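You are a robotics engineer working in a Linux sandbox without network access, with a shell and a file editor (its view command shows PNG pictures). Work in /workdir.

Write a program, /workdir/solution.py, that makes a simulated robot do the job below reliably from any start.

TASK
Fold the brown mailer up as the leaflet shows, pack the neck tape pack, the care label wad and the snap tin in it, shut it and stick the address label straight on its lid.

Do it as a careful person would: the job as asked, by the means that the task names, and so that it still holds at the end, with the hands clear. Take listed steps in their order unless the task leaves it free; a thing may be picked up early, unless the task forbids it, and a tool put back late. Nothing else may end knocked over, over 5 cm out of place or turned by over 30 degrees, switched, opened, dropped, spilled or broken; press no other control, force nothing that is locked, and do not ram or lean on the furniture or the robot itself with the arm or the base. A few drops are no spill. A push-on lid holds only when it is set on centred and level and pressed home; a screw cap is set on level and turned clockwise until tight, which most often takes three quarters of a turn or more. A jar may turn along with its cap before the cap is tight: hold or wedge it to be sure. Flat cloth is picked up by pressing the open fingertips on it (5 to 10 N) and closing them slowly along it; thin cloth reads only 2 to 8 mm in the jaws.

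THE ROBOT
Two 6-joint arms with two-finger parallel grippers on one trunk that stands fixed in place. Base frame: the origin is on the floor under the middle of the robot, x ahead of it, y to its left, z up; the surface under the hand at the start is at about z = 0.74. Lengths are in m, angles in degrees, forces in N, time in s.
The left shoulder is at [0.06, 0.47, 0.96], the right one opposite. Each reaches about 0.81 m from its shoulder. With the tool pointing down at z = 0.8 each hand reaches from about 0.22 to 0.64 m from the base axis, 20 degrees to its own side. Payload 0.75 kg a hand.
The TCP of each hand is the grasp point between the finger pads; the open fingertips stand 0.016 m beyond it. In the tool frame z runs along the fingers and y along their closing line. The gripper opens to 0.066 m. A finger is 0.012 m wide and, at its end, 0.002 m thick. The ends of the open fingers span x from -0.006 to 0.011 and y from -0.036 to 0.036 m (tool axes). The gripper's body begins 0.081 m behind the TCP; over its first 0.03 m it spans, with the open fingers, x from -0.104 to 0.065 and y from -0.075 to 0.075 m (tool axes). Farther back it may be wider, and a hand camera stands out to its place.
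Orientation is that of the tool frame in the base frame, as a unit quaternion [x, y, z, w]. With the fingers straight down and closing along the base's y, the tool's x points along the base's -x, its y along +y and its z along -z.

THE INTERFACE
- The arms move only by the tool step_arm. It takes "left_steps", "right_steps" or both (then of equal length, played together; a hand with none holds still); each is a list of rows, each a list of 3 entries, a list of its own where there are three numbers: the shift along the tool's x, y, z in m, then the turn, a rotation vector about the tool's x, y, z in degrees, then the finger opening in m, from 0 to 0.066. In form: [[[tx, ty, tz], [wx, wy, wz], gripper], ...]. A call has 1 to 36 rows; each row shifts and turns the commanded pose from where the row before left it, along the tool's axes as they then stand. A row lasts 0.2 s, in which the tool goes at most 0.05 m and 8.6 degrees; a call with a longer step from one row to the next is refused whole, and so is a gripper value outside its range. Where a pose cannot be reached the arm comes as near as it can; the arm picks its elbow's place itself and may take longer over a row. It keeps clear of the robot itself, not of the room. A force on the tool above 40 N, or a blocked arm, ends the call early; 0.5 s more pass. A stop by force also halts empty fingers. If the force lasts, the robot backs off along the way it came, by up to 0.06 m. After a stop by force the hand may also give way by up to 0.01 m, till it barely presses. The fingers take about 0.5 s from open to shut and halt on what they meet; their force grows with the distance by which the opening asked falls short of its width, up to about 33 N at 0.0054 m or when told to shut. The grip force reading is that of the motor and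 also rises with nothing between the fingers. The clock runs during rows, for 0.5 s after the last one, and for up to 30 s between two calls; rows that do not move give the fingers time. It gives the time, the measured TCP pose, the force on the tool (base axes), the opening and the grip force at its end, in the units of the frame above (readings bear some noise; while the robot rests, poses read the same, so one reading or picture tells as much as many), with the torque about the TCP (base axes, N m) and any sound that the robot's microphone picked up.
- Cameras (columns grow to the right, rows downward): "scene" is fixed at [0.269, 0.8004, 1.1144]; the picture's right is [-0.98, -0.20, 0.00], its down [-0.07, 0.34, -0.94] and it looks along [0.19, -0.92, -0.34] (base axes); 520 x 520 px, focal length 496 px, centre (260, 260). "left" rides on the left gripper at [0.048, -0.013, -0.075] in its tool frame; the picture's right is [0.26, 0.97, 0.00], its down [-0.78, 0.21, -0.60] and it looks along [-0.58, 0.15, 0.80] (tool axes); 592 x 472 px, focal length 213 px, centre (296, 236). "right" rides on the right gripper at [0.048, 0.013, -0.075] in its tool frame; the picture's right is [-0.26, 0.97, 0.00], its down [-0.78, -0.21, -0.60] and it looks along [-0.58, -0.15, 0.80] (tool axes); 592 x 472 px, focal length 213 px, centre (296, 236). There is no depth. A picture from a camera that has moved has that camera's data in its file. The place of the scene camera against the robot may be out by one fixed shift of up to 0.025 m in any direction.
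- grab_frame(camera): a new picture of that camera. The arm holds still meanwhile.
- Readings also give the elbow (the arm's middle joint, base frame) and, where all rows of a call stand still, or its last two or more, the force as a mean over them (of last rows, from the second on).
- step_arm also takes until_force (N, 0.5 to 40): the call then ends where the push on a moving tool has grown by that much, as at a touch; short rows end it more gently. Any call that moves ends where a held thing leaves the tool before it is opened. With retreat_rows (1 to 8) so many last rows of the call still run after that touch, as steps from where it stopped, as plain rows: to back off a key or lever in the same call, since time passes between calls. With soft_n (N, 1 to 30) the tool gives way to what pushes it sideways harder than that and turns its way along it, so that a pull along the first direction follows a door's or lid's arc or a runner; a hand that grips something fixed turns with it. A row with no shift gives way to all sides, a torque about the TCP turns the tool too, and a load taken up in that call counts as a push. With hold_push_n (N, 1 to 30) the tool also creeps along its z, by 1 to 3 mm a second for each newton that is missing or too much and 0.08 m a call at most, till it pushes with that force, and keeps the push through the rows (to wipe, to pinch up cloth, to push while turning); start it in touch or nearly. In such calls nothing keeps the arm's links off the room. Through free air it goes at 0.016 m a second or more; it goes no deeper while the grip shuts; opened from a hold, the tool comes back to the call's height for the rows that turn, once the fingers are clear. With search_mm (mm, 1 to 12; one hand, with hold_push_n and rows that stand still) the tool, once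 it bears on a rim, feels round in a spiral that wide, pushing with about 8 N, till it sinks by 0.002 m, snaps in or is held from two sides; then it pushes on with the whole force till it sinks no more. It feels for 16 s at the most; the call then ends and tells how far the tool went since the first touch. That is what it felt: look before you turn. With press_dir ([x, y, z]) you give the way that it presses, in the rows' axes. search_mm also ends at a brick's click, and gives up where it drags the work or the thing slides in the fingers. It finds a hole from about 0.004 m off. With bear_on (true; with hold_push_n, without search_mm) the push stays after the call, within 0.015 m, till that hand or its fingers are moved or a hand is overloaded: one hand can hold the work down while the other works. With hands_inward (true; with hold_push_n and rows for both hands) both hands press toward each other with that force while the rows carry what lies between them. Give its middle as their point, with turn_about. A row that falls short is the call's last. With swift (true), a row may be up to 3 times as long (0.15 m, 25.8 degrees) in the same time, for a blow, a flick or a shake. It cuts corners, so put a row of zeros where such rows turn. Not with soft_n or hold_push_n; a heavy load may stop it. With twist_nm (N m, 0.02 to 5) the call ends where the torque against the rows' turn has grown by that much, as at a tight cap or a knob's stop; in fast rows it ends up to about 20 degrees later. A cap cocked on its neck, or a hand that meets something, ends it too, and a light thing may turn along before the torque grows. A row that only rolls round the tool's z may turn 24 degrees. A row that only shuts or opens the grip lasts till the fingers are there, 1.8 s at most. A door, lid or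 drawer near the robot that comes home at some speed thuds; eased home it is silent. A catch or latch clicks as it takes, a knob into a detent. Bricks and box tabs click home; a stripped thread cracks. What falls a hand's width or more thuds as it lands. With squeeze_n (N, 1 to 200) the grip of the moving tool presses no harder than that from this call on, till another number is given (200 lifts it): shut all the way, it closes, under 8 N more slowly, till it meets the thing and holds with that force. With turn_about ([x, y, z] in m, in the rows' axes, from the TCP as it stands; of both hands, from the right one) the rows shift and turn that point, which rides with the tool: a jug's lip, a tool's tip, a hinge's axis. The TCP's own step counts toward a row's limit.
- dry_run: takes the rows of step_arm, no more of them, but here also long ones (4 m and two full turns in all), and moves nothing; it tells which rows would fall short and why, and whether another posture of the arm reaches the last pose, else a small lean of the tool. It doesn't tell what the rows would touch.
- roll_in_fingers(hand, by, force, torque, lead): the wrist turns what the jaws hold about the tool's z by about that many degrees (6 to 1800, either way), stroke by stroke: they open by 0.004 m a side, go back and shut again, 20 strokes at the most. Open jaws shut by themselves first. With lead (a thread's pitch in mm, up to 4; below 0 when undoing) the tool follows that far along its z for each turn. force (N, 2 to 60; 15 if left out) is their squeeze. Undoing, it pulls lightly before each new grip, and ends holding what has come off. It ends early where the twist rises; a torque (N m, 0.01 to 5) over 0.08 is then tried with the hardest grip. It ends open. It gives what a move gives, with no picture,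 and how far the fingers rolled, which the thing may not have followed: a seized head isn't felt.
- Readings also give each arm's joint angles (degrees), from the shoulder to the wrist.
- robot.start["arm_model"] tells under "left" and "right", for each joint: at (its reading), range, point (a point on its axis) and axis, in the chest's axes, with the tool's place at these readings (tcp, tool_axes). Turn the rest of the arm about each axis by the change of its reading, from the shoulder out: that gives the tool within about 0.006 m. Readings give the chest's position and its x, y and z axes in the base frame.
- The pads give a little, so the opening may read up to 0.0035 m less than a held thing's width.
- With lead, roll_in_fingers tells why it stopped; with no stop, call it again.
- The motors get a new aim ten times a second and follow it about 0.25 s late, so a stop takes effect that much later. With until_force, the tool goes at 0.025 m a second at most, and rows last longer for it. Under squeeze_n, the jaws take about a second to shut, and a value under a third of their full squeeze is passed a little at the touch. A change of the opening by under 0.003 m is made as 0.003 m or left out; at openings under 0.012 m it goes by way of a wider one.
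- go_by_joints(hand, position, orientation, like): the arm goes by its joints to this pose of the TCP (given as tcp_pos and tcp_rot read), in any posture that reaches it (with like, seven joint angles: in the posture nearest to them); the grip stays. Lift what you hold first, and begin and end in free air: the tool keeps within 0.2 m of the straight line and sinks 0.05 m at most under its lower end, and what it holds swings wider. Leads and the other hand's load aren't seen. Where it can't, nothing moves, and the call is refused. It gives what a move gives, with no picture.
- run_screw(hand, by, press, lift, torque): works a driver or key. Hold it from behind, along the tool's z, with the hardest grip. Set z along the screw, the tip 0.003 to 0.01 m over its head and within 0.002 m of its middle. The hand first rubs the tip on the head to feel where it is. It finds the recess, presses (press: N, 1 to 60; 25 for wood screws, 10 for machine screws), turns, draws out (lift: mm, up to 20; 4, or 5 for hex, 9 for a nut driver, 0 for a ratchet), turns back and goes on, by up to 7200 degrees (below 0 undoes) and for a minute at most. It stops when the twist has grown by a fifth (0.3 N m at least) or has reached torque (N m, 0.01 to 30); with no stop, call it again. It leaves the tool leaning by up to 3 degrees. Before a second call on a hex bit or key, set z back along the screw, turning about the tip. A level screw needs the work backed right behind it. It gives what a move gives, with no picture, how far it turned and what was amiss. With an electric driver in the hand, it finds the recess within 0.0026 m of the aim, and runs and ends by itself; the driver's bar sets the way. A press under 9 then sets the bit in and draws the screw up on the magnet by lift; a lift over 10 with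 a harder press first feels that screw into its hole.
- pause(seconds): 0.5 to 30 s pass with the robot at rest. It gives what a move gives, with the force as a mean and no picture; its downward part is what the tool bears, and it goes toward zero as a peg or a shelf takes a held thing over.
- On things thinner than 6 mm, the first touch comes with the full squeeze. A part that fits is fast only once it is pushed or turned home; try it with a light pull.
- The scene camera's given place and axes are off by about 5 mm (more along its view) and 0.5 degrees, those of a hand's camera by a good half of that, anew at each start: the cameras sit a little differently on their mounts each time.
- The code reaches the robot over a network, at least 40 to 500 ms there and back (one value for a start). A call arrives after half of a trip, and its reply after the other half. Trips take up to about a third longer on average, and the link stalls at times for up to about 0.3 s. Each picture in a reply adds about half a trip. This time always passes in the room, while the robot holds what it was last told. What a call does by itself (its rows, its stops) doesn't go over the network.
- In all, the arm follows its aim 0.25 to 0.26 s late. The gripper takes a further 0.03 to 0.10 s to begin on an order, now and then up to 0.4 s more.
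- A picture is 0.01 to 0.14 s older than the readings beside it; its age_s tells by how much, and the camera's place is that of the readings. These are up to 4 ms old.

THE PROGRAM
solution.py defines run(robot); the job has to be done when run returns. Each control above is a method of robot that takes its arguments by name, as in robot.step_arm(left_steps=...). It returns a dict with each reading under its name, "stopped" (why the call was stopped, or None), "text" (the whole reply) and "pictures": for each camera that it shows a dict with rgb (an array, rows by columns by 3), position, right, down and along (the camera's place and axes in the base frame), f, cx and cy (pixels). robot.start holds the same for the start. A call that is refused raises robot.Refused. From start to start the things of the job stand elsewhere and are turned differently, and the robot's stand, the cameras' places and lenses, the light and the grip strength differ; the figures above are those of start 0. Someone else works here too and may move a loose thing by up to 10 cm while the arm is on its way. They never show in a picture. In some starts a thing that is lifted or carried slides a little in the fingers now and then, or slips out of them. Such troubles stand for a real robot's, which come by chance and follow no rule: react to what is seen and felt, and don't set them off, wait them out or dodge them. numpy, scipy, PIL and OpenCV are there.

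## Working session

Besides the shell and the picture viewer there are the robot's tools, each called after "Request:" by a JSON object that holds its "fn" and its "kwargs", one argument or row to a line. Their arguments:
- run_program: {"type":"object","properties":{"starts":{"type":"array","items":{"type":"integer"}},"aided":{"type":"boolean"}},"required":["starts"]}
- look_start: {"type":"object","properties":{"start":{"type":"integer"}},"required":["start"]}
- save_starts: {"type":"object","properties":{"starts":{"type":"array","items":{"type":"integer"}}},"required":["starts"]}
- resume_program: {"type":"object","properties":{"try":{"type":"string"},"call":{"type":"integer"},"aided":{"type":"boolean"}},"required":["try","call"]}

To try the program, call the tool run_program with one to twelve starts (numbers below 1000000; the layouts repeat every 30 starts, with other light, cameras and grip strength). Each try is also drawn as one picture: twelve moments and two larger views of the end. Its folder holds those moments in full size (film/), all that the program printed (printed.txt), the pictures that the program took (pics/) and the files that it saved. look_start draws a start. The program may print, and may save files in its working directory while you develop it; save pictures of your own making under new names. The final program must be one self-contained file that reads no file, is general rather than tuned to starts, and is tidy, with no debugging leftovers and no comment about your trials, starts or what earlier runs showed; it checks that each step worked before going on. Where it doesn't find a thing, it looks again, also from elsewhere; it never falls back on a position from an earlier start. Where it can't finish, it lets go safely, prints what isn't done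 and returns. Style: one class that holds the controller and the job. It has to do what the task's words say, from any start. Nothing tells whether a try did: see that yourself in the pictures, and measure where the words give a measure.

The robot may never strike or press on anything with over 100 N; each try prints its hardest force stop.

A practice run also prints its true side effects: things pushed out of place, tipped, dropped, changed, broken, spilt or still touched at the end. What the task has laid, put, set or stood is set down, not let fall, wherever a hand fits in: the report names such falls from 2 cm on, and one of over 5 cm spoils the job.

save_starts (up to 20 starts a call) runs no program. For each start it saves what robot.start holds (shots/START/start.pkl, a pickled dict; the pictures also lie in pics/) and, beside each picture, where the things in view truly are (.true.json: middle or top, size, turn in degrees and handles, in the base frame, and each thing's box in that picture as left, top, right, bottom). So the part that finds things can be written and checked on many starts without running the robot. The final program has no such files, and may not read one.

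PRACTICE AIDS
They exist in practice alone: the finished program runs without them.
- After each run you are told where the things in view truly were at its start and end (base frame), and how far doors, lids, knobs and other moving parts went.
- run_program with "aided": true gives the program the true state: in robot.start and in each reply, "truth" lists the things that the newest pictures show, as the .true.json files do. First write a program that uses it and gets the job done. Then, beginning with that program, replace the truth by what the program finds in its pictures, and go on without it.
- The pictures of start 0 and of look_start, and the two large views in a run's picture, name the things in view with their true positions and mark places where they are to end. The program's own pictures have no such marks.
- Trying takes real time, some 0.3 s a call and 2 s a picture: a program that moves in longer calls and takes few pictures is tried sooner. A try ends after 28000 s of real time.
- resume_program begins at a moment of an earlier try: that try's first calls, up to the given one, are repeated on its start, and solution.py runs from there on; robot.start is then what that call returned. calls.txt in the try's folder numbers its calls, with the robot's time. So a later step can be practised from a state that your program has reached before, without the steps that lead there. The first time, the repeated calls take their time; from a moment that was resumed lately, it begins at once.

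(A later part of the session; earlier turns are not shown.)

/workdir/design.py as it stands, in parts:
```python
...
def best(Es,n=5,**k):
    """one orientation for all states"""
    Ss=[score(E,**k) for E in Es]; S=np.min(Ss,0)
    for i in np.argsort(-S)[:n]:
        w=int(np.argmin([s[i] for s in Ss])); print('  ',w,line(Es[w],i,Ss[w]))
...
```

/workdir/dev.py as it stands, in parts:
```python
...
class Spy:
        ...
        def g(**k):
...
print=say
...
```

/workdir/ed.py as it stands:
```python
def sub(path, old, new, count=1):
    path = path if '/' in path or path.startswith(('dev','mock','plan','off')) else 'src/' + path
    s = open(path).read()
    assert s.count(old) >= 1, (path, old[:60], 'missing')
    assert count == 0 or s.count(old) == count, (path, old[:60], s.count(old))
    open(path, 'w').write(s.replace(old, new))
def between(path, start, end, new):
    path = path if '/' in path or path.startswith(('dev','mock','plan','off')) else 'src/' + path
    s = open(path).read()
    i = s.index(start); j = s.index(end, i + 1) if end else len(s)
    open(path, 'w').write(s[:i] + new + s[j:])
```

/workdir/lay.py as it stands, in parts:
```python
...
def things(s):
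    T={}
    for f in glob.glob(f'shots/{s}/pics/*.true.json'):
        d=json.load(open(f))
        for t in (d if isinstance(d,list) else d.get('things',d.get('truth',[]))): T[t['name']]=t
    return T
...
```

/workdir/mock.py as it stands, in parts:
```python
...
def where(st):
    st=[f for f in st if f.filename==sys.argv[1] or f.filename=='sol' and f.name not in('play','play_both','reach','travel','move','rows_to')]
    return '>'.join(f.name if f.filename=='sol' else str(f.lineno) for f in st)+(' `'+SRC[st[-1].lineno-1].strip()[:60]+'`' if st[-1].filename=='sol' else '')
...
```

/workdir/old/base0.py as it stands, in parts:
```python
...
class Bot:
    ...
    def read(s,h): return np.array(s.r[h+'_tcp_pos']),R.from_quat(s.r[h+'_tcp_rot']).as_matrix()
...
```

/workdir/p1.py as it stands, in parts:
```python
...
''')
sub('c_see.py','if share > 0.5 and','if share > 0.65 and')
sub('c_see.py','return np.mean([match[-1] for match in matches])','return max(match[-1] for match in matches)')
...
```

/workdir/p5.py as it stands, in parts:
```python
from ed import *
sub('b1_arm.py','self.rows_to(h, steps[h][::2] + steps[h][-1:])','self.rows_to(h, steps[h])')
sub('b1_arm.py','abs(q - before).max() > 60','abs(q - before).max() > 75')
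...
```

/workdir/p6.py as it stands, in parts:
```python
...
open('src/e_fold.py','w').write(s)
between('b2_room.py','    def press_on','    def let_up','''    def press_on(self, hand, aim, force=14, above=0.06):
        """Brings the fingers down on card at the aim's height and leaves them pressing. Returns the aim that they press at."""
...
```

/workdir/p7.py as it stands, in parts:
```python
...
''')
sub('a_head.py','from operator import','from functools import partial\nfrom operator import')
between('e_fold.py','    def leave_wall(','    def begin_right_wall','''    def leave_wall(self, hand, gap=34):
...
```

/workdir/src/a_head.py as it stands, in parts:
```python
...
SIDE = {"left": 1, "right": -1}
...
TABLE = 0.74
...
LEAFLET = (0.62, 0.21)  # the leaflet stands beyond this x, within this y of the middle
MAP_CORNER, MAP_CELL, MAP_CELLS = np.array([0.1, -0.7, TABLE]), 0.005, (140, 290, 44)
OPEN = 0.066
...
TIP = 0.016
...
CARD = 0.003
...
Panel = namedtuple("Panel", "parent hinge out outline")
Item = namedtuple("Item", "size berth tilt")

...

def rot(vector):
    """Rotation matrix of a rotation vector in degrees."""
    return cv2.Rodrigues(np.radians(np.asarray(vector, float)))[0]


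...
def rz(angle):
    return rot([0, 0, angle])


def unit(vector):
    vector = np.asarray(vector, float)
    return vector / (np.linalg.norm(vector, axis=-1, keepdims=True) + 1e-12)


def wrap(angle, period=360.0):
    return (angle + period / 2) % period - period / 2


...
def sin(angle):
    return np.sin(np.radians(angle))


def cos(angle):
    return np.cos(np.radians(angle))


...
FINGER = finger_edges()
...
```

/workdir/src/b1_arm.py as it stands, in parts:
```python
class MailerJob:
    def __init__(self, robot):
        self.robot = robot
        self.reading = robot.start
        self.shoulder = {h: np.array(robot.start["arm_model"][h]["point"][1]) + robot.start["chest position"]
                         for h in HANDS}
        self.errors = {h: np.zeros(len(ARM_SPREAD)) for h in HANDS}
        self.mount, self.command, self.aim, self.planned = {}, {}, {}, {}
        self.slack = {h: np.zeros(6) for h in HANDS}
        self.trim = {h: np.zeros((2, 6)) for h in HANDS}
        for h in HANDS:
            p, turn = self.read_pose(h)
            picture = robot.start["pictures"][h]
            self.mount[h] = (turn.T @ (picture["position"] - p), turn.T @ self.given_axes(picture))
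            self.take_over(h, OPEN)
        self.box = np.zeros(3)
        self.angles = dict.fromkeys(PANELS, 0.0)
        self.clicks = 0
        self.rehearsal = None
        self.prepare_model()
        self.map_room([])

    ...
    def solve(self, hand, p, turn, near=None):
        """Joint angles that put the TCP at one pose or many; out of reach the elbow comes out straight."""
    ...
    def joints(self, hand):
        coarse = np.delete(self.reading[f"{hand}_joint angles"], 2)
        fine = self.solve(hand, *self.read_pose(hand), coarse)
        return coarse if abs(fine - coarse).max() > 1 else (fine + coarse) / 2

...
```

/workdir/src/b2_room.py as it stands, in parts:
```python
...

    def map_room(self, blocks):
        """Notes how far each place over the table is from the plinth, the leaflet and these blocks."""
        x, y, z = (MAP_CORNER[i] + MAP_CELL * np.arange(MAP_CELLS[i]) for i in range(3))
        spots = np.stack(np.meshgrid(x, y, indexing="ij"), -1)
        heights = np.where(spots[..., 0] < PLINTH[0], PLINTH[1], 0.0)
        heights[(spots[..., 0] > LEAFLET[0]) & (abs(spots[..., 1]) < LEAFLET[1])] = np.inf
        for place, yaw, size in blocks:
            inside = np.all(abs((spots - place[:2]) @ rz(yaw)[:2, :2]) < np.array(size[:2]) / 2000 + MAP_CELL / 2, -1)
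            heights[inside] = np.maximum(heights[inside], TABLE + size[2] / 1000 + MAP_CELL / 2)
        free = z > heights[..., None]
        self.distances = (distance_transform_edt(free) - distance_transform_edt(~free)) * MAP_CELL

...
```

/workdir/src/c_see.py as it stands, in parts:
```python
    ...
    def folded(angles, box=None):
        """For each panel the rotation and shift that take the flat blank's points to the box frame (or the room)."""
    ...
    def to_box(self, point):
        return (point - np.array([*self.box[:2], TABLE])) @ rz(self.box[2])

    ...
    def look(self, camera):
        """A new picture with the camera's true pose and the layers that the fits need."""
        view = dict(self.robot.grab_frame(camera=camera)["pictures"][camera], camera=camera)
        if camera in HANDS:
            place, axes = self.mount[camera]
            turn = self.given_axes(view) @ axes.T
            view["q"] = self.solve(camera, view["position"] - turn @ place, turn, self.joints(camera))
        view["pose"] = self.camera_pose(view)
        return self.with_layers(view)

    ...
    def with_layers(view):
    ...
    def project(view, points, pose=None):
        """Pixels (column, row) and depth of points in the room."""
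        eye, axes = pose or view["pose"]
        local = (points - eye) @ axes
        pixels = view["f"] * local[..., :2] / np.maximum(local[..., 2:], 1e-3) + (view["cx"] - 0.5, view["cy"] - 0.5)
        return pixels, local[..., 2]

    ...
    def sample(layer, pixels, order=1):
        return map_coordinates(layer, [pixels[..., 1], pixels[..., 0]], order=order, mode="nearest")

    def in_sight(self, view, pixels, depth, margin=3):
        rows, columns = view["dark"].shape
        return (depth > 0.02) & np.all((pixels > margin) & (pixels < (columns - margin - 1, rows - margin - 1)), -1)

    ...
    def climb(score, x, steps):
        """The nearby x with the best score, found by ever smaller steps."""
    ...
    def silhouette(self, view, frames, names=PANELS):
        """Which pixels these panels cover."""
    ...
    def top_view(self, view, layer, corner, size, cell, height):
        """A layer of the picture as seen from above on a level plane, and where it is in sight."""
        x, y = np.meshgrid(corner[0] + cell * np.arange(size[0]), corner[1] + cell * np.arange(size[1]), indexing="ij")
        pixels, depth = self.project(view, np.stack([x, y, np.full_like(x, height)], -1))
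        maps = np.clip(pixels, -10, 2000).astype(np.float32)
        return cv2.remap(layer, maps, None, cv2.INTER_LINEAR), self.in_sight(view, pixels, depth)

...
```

View /workdir/dbg/a.png

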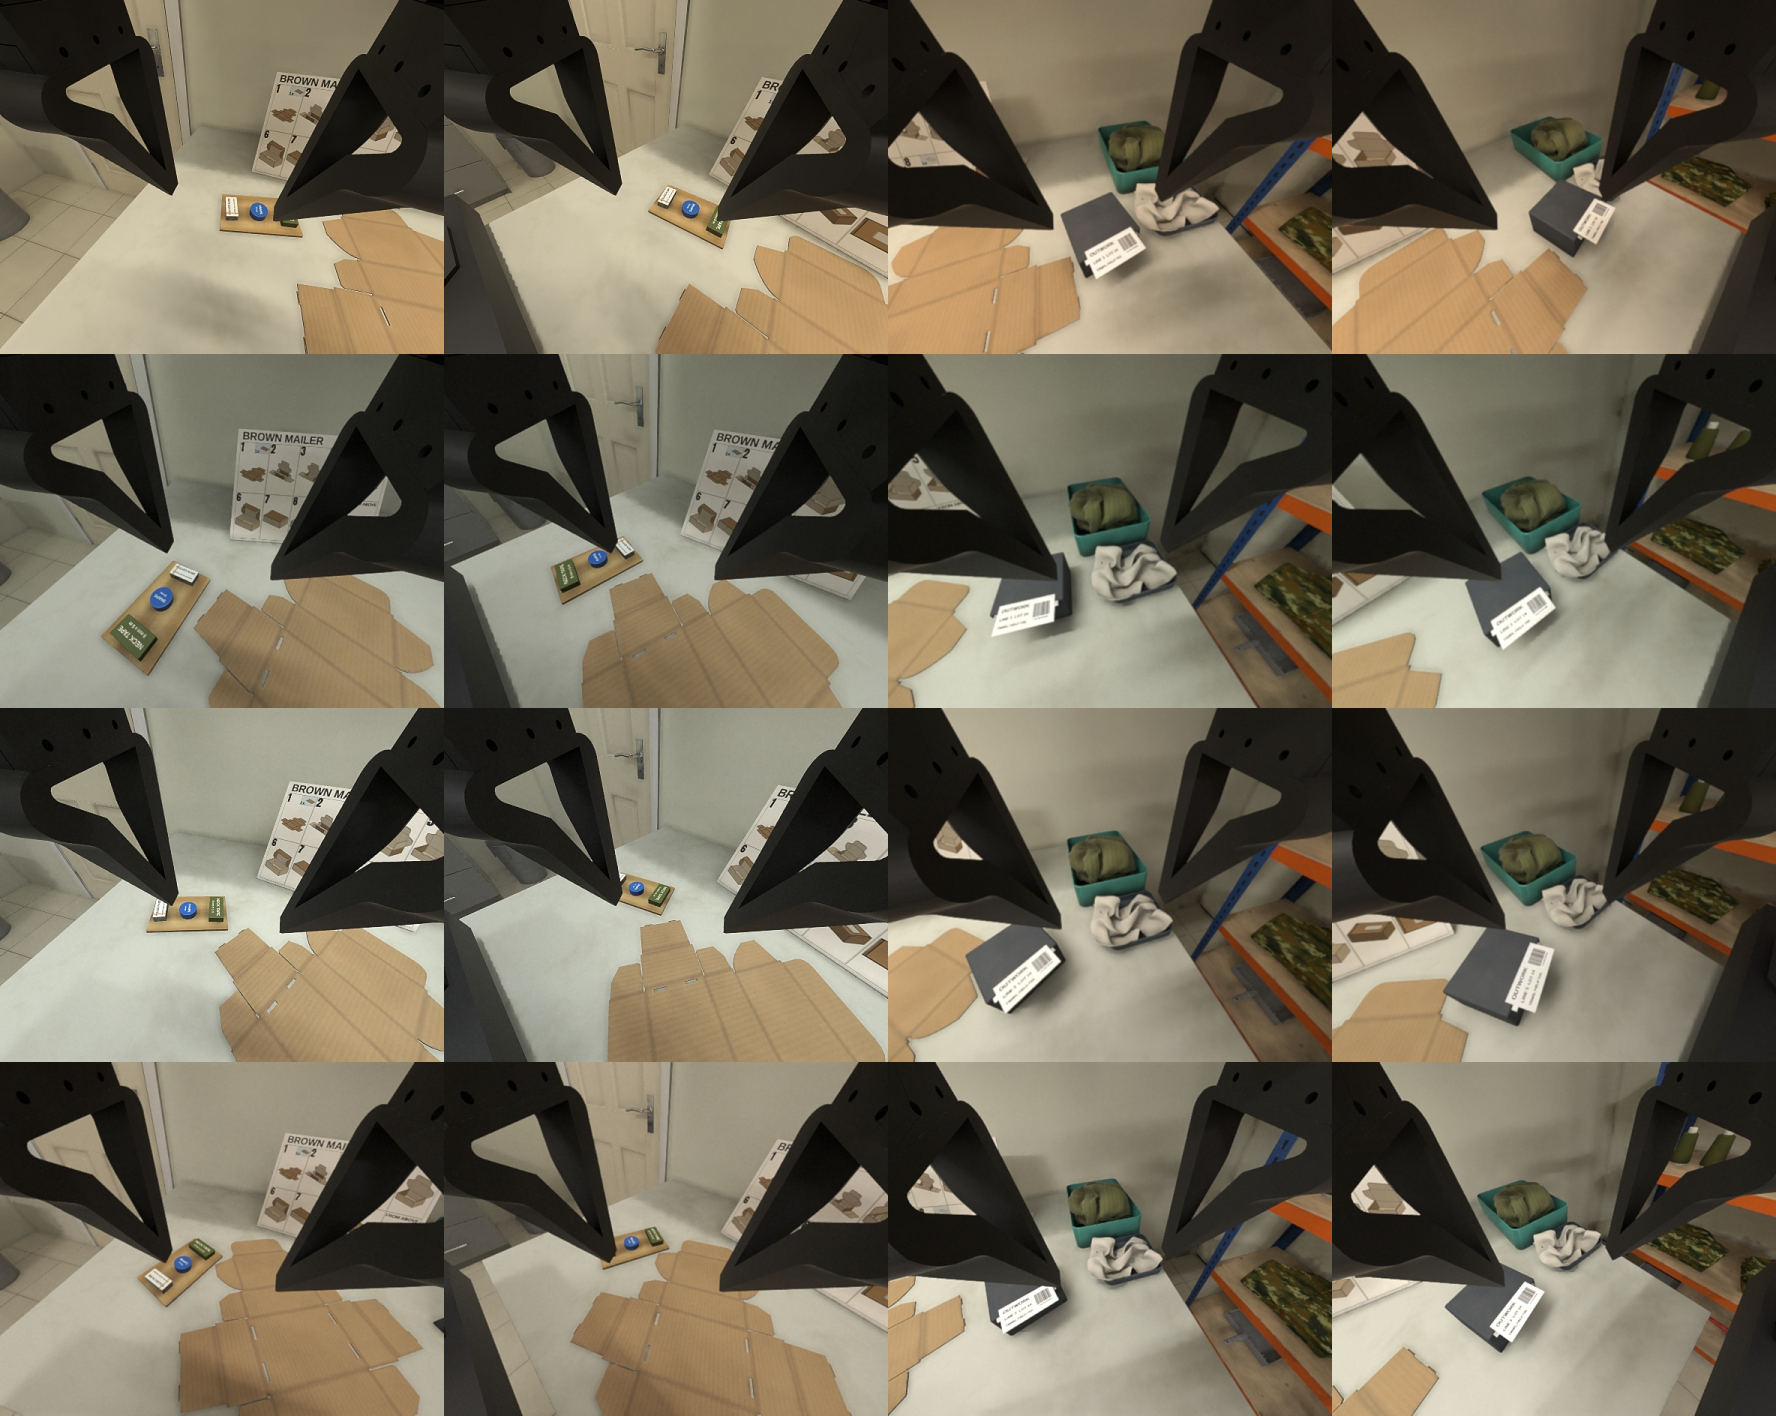

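```bash
cd /workdir && cat > vt.py <<'E'
import pickle,cv2,numpy as np,glob,sys
ns={}; exec(''.join(open(f).read() for f in sorted(glob.glob('src/*.py'))),ns); globals().update(ns)
np.set_printoptions(linewidth=200,suppress=True,precision=2)
J=MailerJob.__new__(MailerJob)
def load(f):
    d=pickle.load(open(f,'rb')); return [J.with_layers(v) for v in d[0]],d
def tsolid(t,size):
    c=np.array(t['centre']); R=rz(t['yaw'])
    return np.array([c+R@(np.array(size)*(a,b,h)/2000) for a in(-1,1) for b in(-1,1) for h in(-1,1)])
def tmask(v,pts,er=0):
    m=np.zeros(v['dark'].shape,np.uint8); cv2.fillConvexPoly(m,cv2.convexHull(np.round(J.project(v,pts)[0]).astype(np.int32)),1)
    return cv2.erode(m,np.ones((2*er+1,2*er+1),np.uint8))>0
E
python3 - <<'E'
from vt import *
tiles=[]
for f in ['runs/088_start0/over46.pkl','runs/088_start1/over46.pkl','runs/088_start12/over46.pkl','runs/088_start9/over42.pkl','runs/087_start8/over46.pkl']:
    V,d=load(f); T=d[3]; v=V[0]; rgb=cv2.GaussianBlur(v['rgb'].astype(np.float32),(0,0),0.7)
    tab=tmask(v,tsolid(dict(centre=(0.27,0.42,0.74),yaw=0),(100,100,0)))&(v['dark']==0); white=np.median(rgb[tab],0)
    c=rgb/white; s=c.sum(-1)+0.3; a=(c[...,0]-c[...,2])/s; g=(c[...,1]-c[...,0])/s; L=c.mean(-1)
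    print(f[5:17],white)
    for n,sz in (('neck tape pack',(70,36,17)),('care label wad',(58,28,18)),('snap tin',(30,30,18)),('trim board',(110,190,8))):
        m=tmask(v,tsolid(T[n],sz),2); print('  ',n[:9],'rb',np.percentile(a[m],(15,50,85)),'gr',np.percentile(g[m],(15,50,85)),'L',np.percentile(L[m],(15,50,85)))
    m=L<0.2; print('   dark rb',np.percentile(a[m],(5,50,95)),'gr',np.percentile(g[m],(5,50,95)))
    p=J.project(v,np.array(T['snap tin']['centre']))[0].astype(int); t=[cv2.resize(v['rgb'][max(0,p[1]-75):,max(0,p[0]-90):][:150,:180][::-1,::-1,::-1],(360,300),interpolation=cv2.INTER_CUBIC)]
    v=V[2]; p=J.project(v,np.array(T['address label']['centre']))[0].astype(int); t+=[cv2.resize(v['rgb'][max(0,p[1]-65):,max(0,p[0]-90):][:150,:180][::-1,::-1,::-1],(360,300),interpolation=cv2.INTER_CUBIC)]
    tiles.append(np.vstack(t))
cv2.imwrite('dbg/a.png',np.hstack(tiles)); print(T['address label'],T['snap tin'],T['trim board'],T['care label wad'],T['neck tape pack'],list(T))
E
```

```text
088_start0/o [184.29 175.57 150.58]
   neck tape rb [0.02 0.02 0.11] gr [-0.01 -0.01  0.01] L [0.24 0.26 0.33]
   care labe rb [-0.02 -0.01  0.06] gr [-0.03  0.    0.01] L [0.44 1.12 1.35]
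   snap tin rb [-0.35 -0.26 -0.17] gr [0.05 0.09 0.12] L [0.35 0.66 0.88]
   trim boar rb [-0.01  0.12  0.15] gr [-0.06 -0.05  0.  ] L [0.3  0.75 0.89]
   dark rb [0.01 0.03 0.05] gr [-0.02 -0.01 -0.  ]
088_start1/o [151.11 153.38 140.26]
   neck tape rb [0.04 0.07 0.13] gr [-0.05  0.01  0.03] L [0.51 0.58 0.82]
   care labe rb [-0.01 -0.01  0.  ] gr [-0.01  0.    0.  ] L [1.05 1.2  1.44]
   snap tin rb [-0.35 -0.26  0.01] gr [-0.03  0.08  0.12] L [0.67 0.7  0.87]
   trim boar rb [-0.    0.13  0.14] gr [-0.06 -0.05  0.02] L [0.54 0.75 0.93]
   dark rb [0.   0.02 0.04] gr [-0.02 -0.    0.01]
088_start12/ [188.05 191.07 177.18]
   neck tape rb [0.04 0.08 0.12] gr [-0.03  0.02  0.03] L [0.5  0.55 0.83]
   care labe rb [-0.02  0.01  0.11] gr [-0.05 -0.01 -0.  ] L [0.32 0.69 1.31]
   snap tin rb [-0.34 -0.26 -0.12] gr [0.03 0.08 0.12] L [0.59 0.67 0.88]
   trim boar rb [-0.    0.12  0.14] gr [-0.06 -0.05  0.02] L [0.51 0.77 0.9 ]
   dark rb [0.   0.02 0.03] gr [-0.02 -0.01  0.  ]
088_start9/o [156.81 150.77 132.89]
   neck tape rb [0.04 0.07 0.11] gr [0.01 0.02 0.03] L [0.31 0.57 0.86]
   care labe rb [-0.02 -0.02  0.03] gr [-0.02  0.    0.  ] L [0.71 1.27 1.48]
   snap tin rb [-0.34 -0.27 -0.19] gr [0.05 0.08 0.11] L [0.53 0.73 0.97]
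   trim boar rb [-0.02  0.12  0.14] gr [-0.06 -0.05  0.01] L [0.6  0.81 0.97]
   dark rb [0.   0.03 0.04] gr [-0.02 -0.01 -0.  ]
087_start8/o [145.62 141.09 129.94]
   neck tape rb [0.03 0.07 0.09] gr [0.01 0.02 0.03] L [0.51 0.54 0.92]
   care labe rb [-0.01 -0.01  0.02] gr [-0.01 -0.    0.  ] L [0.92 1.26 1.43]
   snap tin rb [-0.37 -0.32 -0.19] gr [0.06 0.11 0.13] L [0.65 0.68 0.97]
   trim boar rb [-0.01  0.13  0.15] gr [-0.06 -0.05  0.02] L [0.54 0.76 0.88]
   dark rb [-0.    0.02  0.05] gr [-0.03 -0.01  0.01]
{'name': 'address label', 'centre': [0.412, -0.296, 0.816], 'size': [0.089, 0.044, 0.0], 'yaw': -70.0, 'tilt': 0, 'foot_top_z': [0.815, 0.816], 'n': 46} {'name': 'snap tin', 'centre': [0.463, 0.373, 0.757], 'size': [0.043, 0.043, 0.018], 'yaw': 177.0, 'tilt': 0, 'foot_top_z': [0.748, 0.766], 'n': 46} {'name': 'trim board', 'centre': [0.467, 0.37, 0.744], 'size': [0.11, 0.19, 0.008], 'yaw': 177.0, 'tilt': 0, 'foot_top_z': [0.74, 0.748], 'n': 40} {'name': 'care label wad', 'centre': [0.471, 0.439, 0.757], 'size': [0.058, 0.028, 0.018], 'yaw': -179.0, 'tilt': 0, 'foot_top_z': [0.748, 0.766], 'n': 46} {'name': 'neck tape pack', 'centre': [0.463, 0.302, 0.756], 'size': [0.07, 0.036, 0.017], 'yaw': 174.0, 'tilt': 0, 'foot_top_z': [0.748, 0.765], 'n': 46} ['brown mailer', 'neck tape pack', 'inside', 'care label wad', 'snap tin', 'address label', 'trim board', 'back wall', 'right back ear', 'right outer wall', 'lid', 'front wall', 'left back ear', 'left outer wall', 'right wall top', 'right lid wing', 'left inner wall', 'left wall top', 'right inner wall', 'label feeder', 'right front ear', 'pressing cloth', 'cloth dish', 'left lid wing', 'left front ear', 'tuck flap']
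```

View /workdir/dbg/a.png

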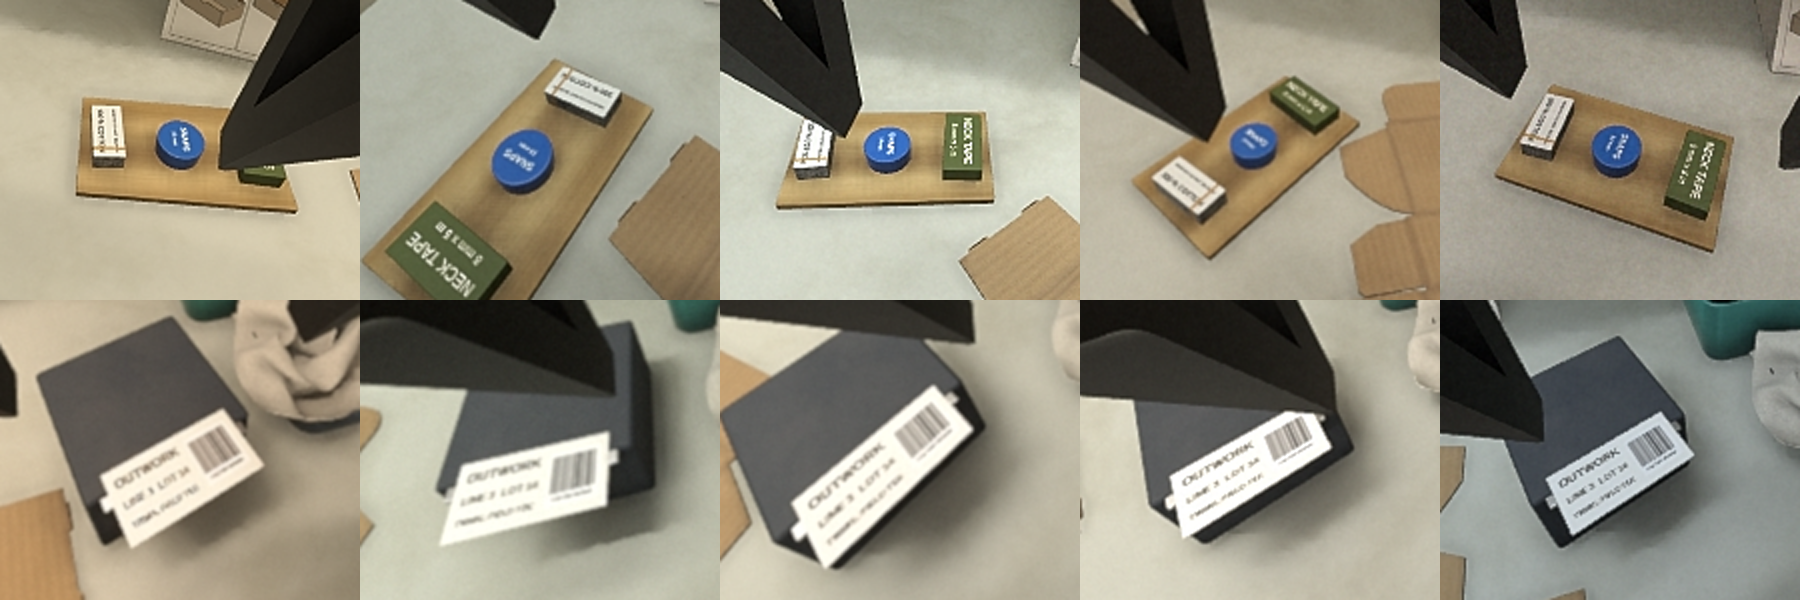

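```bash
cd /workdir && python3 - <<'E'
from ed import *
between('a_head.py','Item = namedtuple','\n\ndef rot(','''Thing = namedtuple("Thing", "size colour")

# Length, width and height (mm) of the loose things.
THINGS = {"neck tape pack": Thing((70, 36, 17), "olive"), "care label wad": Thing((58, 28, 18), "white"),
          "snap tin": Thing((43, 43, 18), "blue"), "board": Thing((110, 190, 8), "any"),
          "label": Thing((89, 44, 76), "white")}
FEEDER = (120, 118, 75)
FEEDER_BEHIND = 0.061  # from the middle of the label that it offers
# Each item's place across the box (mm), and its tilt as it is set down there.
BERTHS = {"neck tape pack": (-49, -18), "care label wad": (53, 18), "snap tin": (4, 0)}
''')
sub('a_head.py','''MAP_CORNER,''','''SUNDRIES = (0.38, -0.38, 0.8)  # other work stands beyond this x and y, up to this height
MAP_CORNER,''')
sub('b2_room.py','''        for place, yaw, size in blocks:
            inside = np.all(abs((spots - place[:2]) @ rz(yaw)[:2, :2])''','''        heights[(spots[..., 0] > SUNDRIES[0]) & (spots[..., 1] < SUNDRIES[1])] = SUNDRIES[2]
        for place, size in blocks:
            inside = np.all(abs((spots - place[:2]) @ rz(place[2])[:2, :2])''')
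between('b2_room.py','    def map_room','        x, y, z =','''    def map_room(self):
        """Notes how far each place over the table is from the things that stand on it."""
        blocks = [(place, np.add(THINGS[name].size, (0, 0, 1000 * self.ground(name, place)))) for name, place in self.places.items()]
        if "label" in self.places:
            label = self.places["label"]
            blocks.append((label + rz(label[2])[:, 1] * FEEDER_BEHIND, FEEDER))
''')
sub('b1_arm.py','''        self.map_room([])''','''        self.map_room()''')
sub('b1_arm.py','''        self.clicks = 0
''','''        self.places, self.white = {}, {}
        self.clicks = 0
''')
sub('c_see.py','''            view["q"] = self.solve(camera, view["position"] - turn @ place, turn, self.joints(camera))
''','''            view["q"] = self.solve(camera, view["position"] - turn @ place, turn, self.joints(camera))
            view["gap"] = self.reading[f"{camera}_finger_gap"]
''')
open('src/c_things.py','w').write('''
    # ---------------------------------------------------------------- finding the loose things

    def balance(self, views):
        """Takes the bare table for white."""
        pixels = np.vstack([view["rgb"][:150][(view["dark"][:150] == 0) & (view["card"][:150] < -0.9)] for view in views])
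        self.white[views[0]["camera"]] = np.median(pixels[pixels.sum(1) > np.median(pixels.sum(1))], 0)

    def hidden(self, view):
        """Which pixels the camera's own fingers cover."""
        mask = np.zeros(view["dark"].shape, np.uint8)
        for side in (-1, 1):
            finger = (FINGER + (0, view["gap"] / 2, TIP)) * (1, side, 1)
            pixels, depth = self.project(view, finger, self.mount[view["camera"]])
            cv2.fillConvexPoly(mask, cv2.convexHull(np.round(pixels[depth > 0.004]).astype(np.int32)), 1)
        return cv2.dilate(mask, np.ones((15, 15), np.uint8))

    def tint(self, view, colour):
        """How much of a colour each pixel has, with the print on things closed over."""
        rgb = cv2.GaussianBlur(view["rgb"].astype(np.float32), (0, 0), 0.7) / self.white[view["camera"]].astype(np.float32)
        red, green, blue = np.moveaxis(rgb / (rgb.sum(-1, keepdims=True) + 0.3), -1, 0)
        layer = {"blue": np.clip((blue - red) / 0.25, 0, 1),
                 "olive": np.clip(np.minimum((green - blue - 0.02) / 0.05, (green - red + 0.025) / 0.035), 0, 1),
                 "any": np.clip(abs(red - blue) / 0.08, 0, 1) * (self.silhouette(view, self.folded(self.angles, self.box)) == 0),
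                 "white": rgb.min(-1)}[colour]
        return cv2.morphologyEx(layer, cv2.MORPH_CLOSE, np.ones((5, 5), np.uint8))

    def ground(self, name, place):
        """How high over the table a thing stands at this place."""
        board = self.places.get("board")
        if name not in BERTHS or board is None:
            return 0.0
        size = np.array(THINGS["board"].size) / 1000
        if np.all(abs(self.to_box(np.r_[place[:2], 0])[:2]) < (0.056, 0.09)):
            return CARD
        return size[2] * np.all(abs((place - board) @ rz(board[2]))[:2] < size[:2] / 2)

    @staticmethod
    def solid(name, place, ground):
        """Points that span the coloured part of a thing; white things are white on top only."""
        (length, width, height), colour = THINGS[name]
        round_it = np.arange(0, 360, 20)
        rim = np.c_[cos(round_it), sin(round_it)] if length == width else np.array([(1, 1), (1, -1), (-1, -1), (-1, 1)])
        rim = (rim * (length, width) / 2000) @ rz(place[2])[:2, :2].T + place[:2]
        levels = (height,) if colour == "white" else (0, height)
        return np.vstack([np.c_[rim, np.full(len(rim), TABLE + ground + level / 1000)] for level in levels])

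    def contrast(self, view, layer, hidden, points, reach):
        """How much a layer falls off across the outline of these points, all round; nan where it is out of sight."""
        pixels, depth = self.project(view, points)
        hull = cv2.convexHull(np.clip(pixels, -2000, 2000).astype(np.float32))[:, 0]
        hull = np.vstack([hull, hull[:1]])
        run = np.r_[0, np.cumsum(np.linalg.norm(np.diff(hull, axis=0), axis=1))]
        ends = np.stack([np.interp(np.linspace(0, run[-1], 81), run, hull[:, i]) for i in (0, 1)], -1)
        middles, outward = (ends[1:] + ends[:-1]) / 2, unit(np.diff(ends, axis=0))[:, ::-1] * (reach, -reach)
        inside, outside = (self.sample(layer, middles + way * outward) for way in (-1, 1))
        seen = self.in_sight(view, middles, depth.min()) & (self.sample(hidden, middles, 0) == 0)
        return np.where(seen, (inside - outside) / np.maximum(inside, 0.6), np.nan)

    def candidates(self, views, layers, name, middle, radius):
        """The few places within a radius where, seen from above, a thing's shape stands out best."""
        cell, (length, width, height) = 0.003, THINGS[name].size
        half = int(np.hypot(length, width) / 2000 / cell) + 5
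        count = int(radius / cell) + half
        grid = (middle[:2] - count * cell, (2 * count + 1,) * 2, cell, TABLE + self.ground(name, middle) + height / 1000)
        total, weight = np.zeros((2, *grid[1]), np.float32)
        for view, (layer, hidden) in zip(views, layers):
            top, seen = self.top_view(view, layer, *grid)
            seen &= self.top_view(view, hidden, *grid)[0] == 0
            total, weight = total + top * seen, weight + seen
        mean, seen, found = total / np.maximum(weight, 1), np.minimum(weight, 1), []
        for yaw in range(0, 180 if length != width else 1, 10):
            shape = np.zeros((2 * half + 1,) * 2, np.float32)
            rim = self.solid(name, np.array([0, 0, yaw]), 0)[:, 1::-1] / cell + half
            cv2.fillConvexPoly(shape, cv2.convexHull(np.round(rim).astype(np.int32)), 1)
            ring = cv2.dilate(shape, np.ones((7, 7), np.uint8)) - shape
            inside, around, shown, shown_around = (cv2.matchTemplate(top, mask / mask.sum(), cv2.TM_CCORR)
                                                   for top in (mean, seen) for mask in (shape, ring))
            score = inside - shown * around / (shown_around + 0.01)
            for _ in range(3):
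                _, best, _, (column, row) = cv2.minMaxLoc(score)
                found.append((best, np.r_[grid[0] + cell * (np.array([row, column]) + half), yaw]))
                cv2.circle(score, (column, row), 12, -1, -1)
        kept = []
        for _, place in sorted(found, key=lambda candidate: -candidate[0]):
            if all(np.linalg.norm((place - other)[:2]) > 0.03 for other in kept):
                kept.append(place)
        return kept[:4]

    def find(self, views, name, middle, radius):
        """Where a thing lies, as x, y and yaw, or None."""
        layers = [(self.tint(view, THINGS[name].colour), self.hidden(view)) for view in views]
        least = 0.1 if THINGS[name].colour == "white" else 0.3

        def contrasts(place, ground, reach):
            points = self.solid(name, place, ground)
            return np.concatenate([self.contrast(view, *layer, points, reach) for view, layer in zip(views, layers)])

        fits = []
        for place in self.candidates(views, layers, name, np.array(middle, float), radius):
            for reach in (5.0, 2.5, 1.5):
                ground = self.ground(name, place)
                place = self.climb(lambda x: np.nansum(np.tanh(2 * contrasts(x, ground, reach))), place,
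                                   np.array([0.001, 0.001, 1.5]) * reach)
            edges = contrasts(place, ground, 2.5)
            fits.append(((edges > least).sum() / max(np.isfinite(edges).sum(), 60), place))
        share, place = max(fits, key=lambda fit: fit[0])
        self.shares = sorted(round(fit[0], 2) for fit in fits)[::-1]  #D
        return place if share > 0.65 else None
''')
E
cat > vt1.py <<'E'
from vt import *
import time
NAME={'label':'address label','board':'trim board'}
for f in sorted(glob.glob(sys.argv[1])):
    V,d=load(f); T=d[3]; J.box,J.angles,J.mount=d[1],d[2],d[4]; J.places={}; J.white={}
    for v in V: v.setdefault('gap',0.066)
    o=f[5:18]
    for hand,names in (('left',('board','neck tape pack','care label wad','snap tin')),('right',('label',))):
        W=[v for v in V if v['camera']==hand]; J.balance(W)
        for n in names:
            t0=time.time(); p=J.find(W,n,(0.42,SIDE[hand]*0.33,0),0.24); t=T.get(NAME.get(n,n))
            if p is not None: J.places[n]=p
            o+=f" | {n[:4]} "+('None' if p is None else '?' if t is None else f"{1000*(p[0]-t['centre'][0]):.0f},{1000*(p[1]-t['centre'][1]):.0f},{wrap(p[2]-t['yaw'],180):.0f}")+f" {J.shares[0]:.2f}/{J.shares[1]:.2f}"
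    print(o,f'{time.time()-t0:.1f}s',np.round(1000*(J.box[:2]-T['brown mailer']['centre'][:2])))
im=np.hstack([v['rgb']//2+J.hidden(v)[...,None]*100 for v in V[1:3]]); cv2.imwrite('dbg/a.png',im[::-1,::-1,::-1])
E
python3 vt1.py 'runs/08[78]*/over*.pkl'
```

```text
087_start1/ov | boar -14,-2,1 0.95/0.64 | neck -14,-2,0 0.96/0.43 | care -14,-2,-1 0.99/0.53 | snap -13,0,-70 1.00/0.00 | labe -12,-0,-0 0.93/0.57 0.2s [-16.   0.]
087_start12/o | boar -5,8,0 1.00/0.69 | neck -1,10,1 1.00/1.00 | care 17,-337,-25 0.69/0.55 | snap -3,9,-16 1.00/0.00 | labe 4,6,1 0.98/0.63 0.2s [-1.  5.]
087_start8/ov | boar -3,-0,-1 0.93/0.66 | neck -2,1,0 0.98/0.96 | care -4,0,0 0.98/0.46 | snap -2,2,-1 1.00/0.00 | labe -0,-1,-0 1.00/0.57 0.2s [-1. -2.]
088_start0/ov | boar 3,-0,-1 1.00/0.76 | neck None 0.60/0.45 | care 3,-2,-0 0.98/0.45 | snap 6,-1,-21 1.00/0.00 | labe -2,-1,-0 0.99/0.64 0.2s [-1. -2.]
088_start1/ov | boar -12,5,0 0.94/0.66 | neck -11,7,0 0.88/0.43 | care -12,5,-0 0.98/0.64 | snap -10,7,-62 1.00/0.00 | labe -9,4,-0 0.98/0.56 0.2s [-11.   4.]
088_start12/o | boar -5,7,-0 1.00/0.69 | neck -2,9,0 0.99/0.99 | care None 0.54/0.51 | snap -4,10,-10 1.00/0.00 | labe 4,6,1 0.98/0.62 0.2s [-2.  5.]
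088_start9/ov | boar 2,3,0 1.00/1.00 | neck 5,6,-0 0.98/0.98 | care 1,3,-0 1.00/1.00 | snap 3,6,-66 1.00/1.00 | labe 4,4,-0 0.97/0.97 0.2s [2. 3.]
```

View /workdir/dbg/a.png

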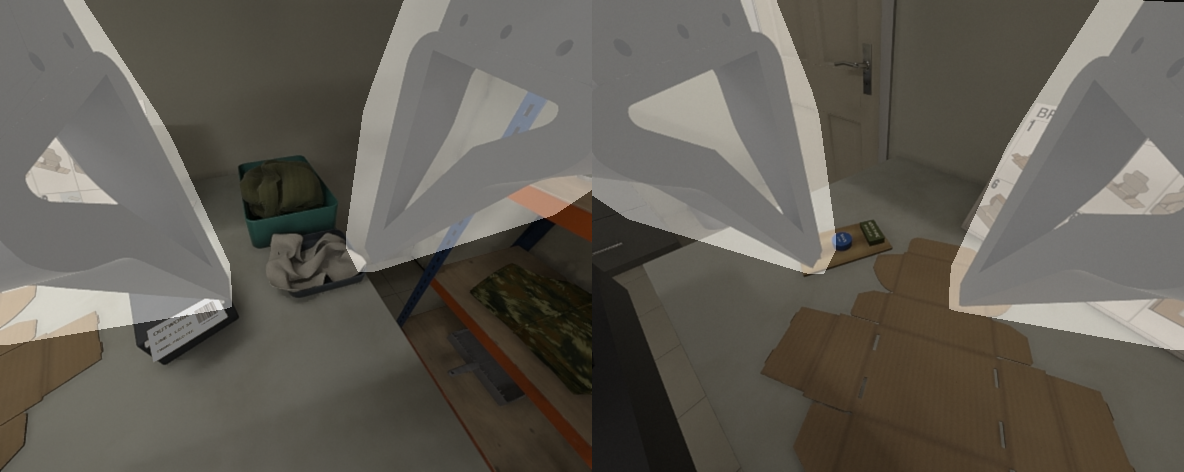

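```bash
cd /workdir && cut -c1-170 runs/069_start5/out.txt | sed 's/ l[oti]=[0-9?]*//g; s/ r[oti]=[0-9?]*//g' | tail -18; echo; cut -c1-200 runs/079_start5/out.txt | sed 's/ l[oti]=[0-9?]*//g; s/ r[oti]=[0-9?]*//g'| tail -12; cat plan_extra.py | head -40; grep -n "places\|map_room" *.py | grep -v "^solution\|^p[0-9]" | head
```

```text
[396] drawn box [0.32, 0.021, 0.742] 0 t0 F=90? B=91 L=48 T=61 lw=95 rw=92 | l[  0.   33.5 126.5] F[ 7 -7  1] r[ 11.6 -90.7  68.5] F[ 2  3 17]
[399] over box [0.32, 0.021, 0.742] 0 t0 F=90 B=91 L=21 T=61 lw=95 rw=92 | l[  6.8  35.2 180.5] F[-8  9 -3] r[ 11.8 -90.7  68.5] F[ 1  2 17]
[402] shutting box [0.32, 0.021, 0.741] 0 t0 F=90 B=91? L=42 T=80 lw=95 rw=92 | l[-20.9  32.1 122.6] F[ 4 -5  2] r[ 11.8 -90.7  68.9] F[ 2  3 17]
    aim [-20.   34.  118.9] 0.06252852594498941 0.0631
[405] shutting box [0.321, 0.021, 0.741] 0 t0 F=90 B=91? L=55 T=116 lw=95 rw=92 | l[-20.4  32.6 100.5] F[ 1 -9  2] r[ 11.9 -90.8  68.9] F[ 0  3 16]
    aim [-16.2  34.  101.4] 0.042897298448241805 0.0414
[408] shutting box [0.321, 0.021, 0.741] 0 t0 F=90 B=91? L=67 T=116 lw=95 rw=92 | l[-24.2  33.1  81.9] F[-1 -3  6] r[ 11.9 -90.8  68.9] F[ 1  2 17]
    aim [-24.  34.  84.] 0.04517409844385854 0.0449
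[411] shutting box [0.321, 0.021, 0.741] 0 t0 F=89 B=91? L=80 T=98 lw=95 rw=92 | l[-40.2  35.3  72.6] F[-2  7  3] r[ 11.8 -90.8  68.9] F[ 2  2 16]
    aim [-40.2  34.   73.4] 0.062 0.0622
[414] shutting box [0.321, 0.021, 0.741] 0 t0 F=89 B=91? L=91 T=88 lw=95 rw=92 | l[-41.9  35.5  63.9] F[ 0  0 16] r[ 11.9 -90.8  68.9] F[ 2  2 16]
    aim [-41.8  34.   66. ] 0.062 0.0621
MARK pressed call 414 t 820.7
[418] up box [0.321, 0.021, 0.742] 0 t0 F=89 B=91 L=91 T=88 lw=95 rw=92 | l[-43.6  35.1 134.2] F[-1  2 -5] r[ 11.6 -91.   68.7] F[ 0  1 18]
[425] see box [0.321, 0.021, 0.741] 0 t0 F=89 B=91? L=91 T=88 lw=95? rw=92 | l[-19.1 190.2 171.4] F[ 6 -4 -2] r[ -19.5 -190.   170.8] F[ 5  5 -3]
      fit [322.6  23.1   0.2] {'lid': 100.9}
MARK shut call 425 t 844.5

[465] down74 box [0.321, 0.02, 0.741] 0 t0 F=89 B=91 L=91 T=88 lw=95 rw=92? | l[-68.1  76.9 117.7] F[-1  1  1] r[-10.5 -26.3  76.6] F[0 2 2]
     down74 [0.323, 0.023, 0.814] -90.0 5 [0.805, 0.823] box [0.321, 0.02, 0.741] -90.0 0.0 [0.2 1.7 2.5] [0.5 0.7 2.6]
MARK down call 465 t 894.4
[470] pinned box [0.321, 0.019, 0.741] 0 t0 F=89 B=91 L=92 T=88 lw=95 rw=92 | l[ 2.4 25.1 69.6] F[ 2  1 20] r[ -9.7 -27.6  75.4] F[ 0 -1  3]
     pinned [0.323, 0.022, 0.813] -90.0 7 [0.803, 0.823] box [0.321, 0.019, 0.741] -90.0 0.0 [-0.2 -1.1  3. ] [ 1.3 -0.6  1.4]
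[473] open box [0.321, 0.019, 0.741] 0 t0 F=89 B=91 L=92 T=88 lw=95 rw=92 | l[ 2.  24.9 69.4] F[ 2  0 21] r[ -8.6 -23.9  77.4] F[-1 -2 -6]
     open [0.323, 0.023, 0.814] -90.0 5 [0.803, 0.826] box [0.321, 0.019, 0.741] -90.0 0.01 [-1.4 -1.8 -6.1] [2.4 0.8 1. ]
[476] out box [0.321, 0.019, 0.741] 0 t0 F=89 B=91 L=92 T=88 lw=95 rw=92 | l[ 1.9 24.9 69.4] F[ 2  0 19] r[ -8.9 -55.   79.9] F[ 4  5 -7]
     out [0.323, 0.02, 0.806] -90.0 5 [0.803, 0.809] box [0.321, 0.019, 0.741] -90.0 0.01 [ 3.8  5.2 -6.9] [2.1 2.7 3.5]
[482] free box [0.32, 0.019, 0.741] 0 t0 F=89? B=91? L=92 T=88 lw=95 rw=92 | l[  0.8  56.9 124.2] F[ 5 -6 -3] r[ -9.5 -76.1 116.8] F[ 4  5 -6]
     free [0.323, 0.02, 0.804] -90.0 2 [0.803, 0.805] box [0.32, 0.019, 0.741] -90.0 0.01 [ 4.   4.6 -6.4] [1.5 1.6 2.4]
MARK laid call 482 t 914.7

dev.py:77:        s.map_room(B)
vt1.py:5:    V,d=load(f); T=d[3]; J.box,J.angles,J.mount=d[1],d[2],d[4]; J.places={}; J.white={}
vt1.py:12:            if p is not None: J.places[n]=p
```

```bash
cd /workdir && cat mock.py | head -60; cat plan.py | head -50
```

```text
"""runs an experiment's motions without the robot: python3 mock.py eN.py"""
import sys,numpy as np
from off import load
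g,_=load()
from scipy.spatial.transform import Rotation
from scipy.spatial import cKDTree
Dev=g['Dev']; Job=g['MailerJob']
SRC=g['SRC'].split('\n')
def where(st):
    st=[f for f in st if f.filename==sys.argv[1] or f.filename=='sol' and f.name not in('play','play_both','reach','travel','move','rows_to')]
    return '>'.join(f.name if f.filename=='sol' else str(f.lineno) for f in st)+(' `'+SRC[st[-1].lineno-1].strip()[:60]+'`' if st[-1].filename=='sol' else '')
class Mock(Dev):
    def __init__(s,robot,state=None):
        class R: start={}; Refused=Exception
        super().__init__(R(),state or '/workdir/runs/010_start5/cal.pkl'); s.robot=s; s.log=[]
    def step_arm(s,**k): return dict(s.reading,stopped=None,left_finger_gap=0.003,right_finger_gap=0.003)
    def pause(s,**k): return s.reading
    def joints(s,h): return s.planned[h]
    def rows_to(s,hand,aims,gently=False):
        try: out=Job.rows_to(s,hand,aims)
        except g['Setback']:
            for a in aims:
                if s.joints_for(hand,a.p,a.turn) is None: print('  UNREACHABLE',hand,s.to_box(a.p)*1000,s.solve(hand,a.p-0.016*a.turn[:,2],a.turn)); break
            raise
        s.log+=[(hand,a) for a in aims]; return out
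    def move(s,paths,**k):
        s.log=[]; Job.move(s,paths,**k)
        if s.rehearsal is not None: return True
        import traceback; ln=where(traceback.extract_stack())
        for h in paths:
            A=[a for hh,a in s.log if hh==h]; H=np.vstack([s.hull(a) for a in A[::2]])
            q=np.array([s.joints_for(h,a.p,a.turn) for a in A[::2]]); R=g['RANGES']
            m=np.c_[np.minimum(q-R[:,0],R[:,1]-q),q[:,2]-25,q[:,4]-8].min(0)
            pl=np.maximum(H[:,0]-0.184,H[:,2]-0.86).min()*1000; ob=s.clearance(H).min()*1000; low=(H[:,2].min()-0.74)*1000
            ot=cKDTree(s.hull(s.aim[g['OTHER'][h]])).query(H)[0].min()*1000
            C=s.card_points(s.angles,s.box); Bd=np.vstack([a.p+g['GRIPPER_BODY']@a.turn.T for a in A[::2]]); dd,ii=cKDTree(C).query(Bd); nm=list(g['PANELS'])[s.face[1][ii[dd.argmin()]]]
            w=[f'{n}={v:.0f}' for n,v,lim in ((f'ease(j{m.argmin()})',m.min(),8),('plinth',pl,8),('obst',ob,15),('low',low,8),('other',ot,25),(nm,dd.min()*1000,15)) if v<lim]
            if w: print('  line',ln,h,*w)
        return True
    def check(s,*a): pass
    def survey(s): pass
    def dump(s,*a): pass
    def sight_hanging_blank(s): pass
    def look(s,c): return None
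    def snap(s,*a): return []
    def tell(s,*a): pass
    def mark(s,*a): pass
    def fit_mailer(s,*a,**k): return 1
    def scan_folds(s,*a,**k): pass
    def seen(s,*a): pass
    def agreement(s,v,angles,box): return -abs(angles.get('floor',0)-24)
g['Dev']=Mock; g['say']=lambda *a:print(*a) if len(a)>1 and a[1] in('STAGE','shift') else None
exec(compile(open(sys.argv[1]).read(),sys.argv[1],'exec'),g)
try: g['run'](None); print('mock ok')
except g['Setback'] as e:
    import traceback; print('FAILED line',where(traceback.extract_tb(e.__traceback__)),e)
from off import load
import numpy as np,sys,time,truth
g,j=load('/workdir/runs/010_start5/cal.pkl'); globals().update({k:v for k,v in g.items() if not k.startswith('_') and k not in('print','say')})
L,R=HANDS; mc=methodcaller
ST=dict(walls=mc('raise_walls'),lb=mc('fold_ear',L,'back'),lf=mc('fold_ear',L,'front'),rb=mc('fold_ear',R,'back'),rf=mc('fold_ear',R,'front'),c=mc('roll_left_wall'),d1=mc('begin_right_wall'),d2=mc('finish_right_wall'),eL=mc('fold_lid_flaps',L),eR=mc('fold_lid_flaps',R))
exec(open('plan_extra.py').read())
for s in map(int,sys.argv[1:]):
    T=truth.load(s); j.truth_obstacles(T); m=T['brown mailer']; j.box=np.array([*m['centre'][:2],m['yaw']+90]); j.angles=dict.fromkeys(PANELS,0.0); o=f'{s:2d} '
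    for n,st in ST.items():
        t=time.time(); b=j.best_place(st); mv=b is not j.box and np.any(b!=j.box); j.box=b; k=min(j.margins,key=j.margins.get)
        o+=f"{n}"+(f"({b[0]*100:.0f},{b[1]*100:.0f},{b[2]:.0f})" if mv else '')+(f"[{k.replace('left ','L').replace('right ','R')}{j.margins[k]}]" if j.margins[k]<8 else '')+' '
        j.rehearsal=[]; st(j); j.rehearsal=None
    print(o,flush=True)
```

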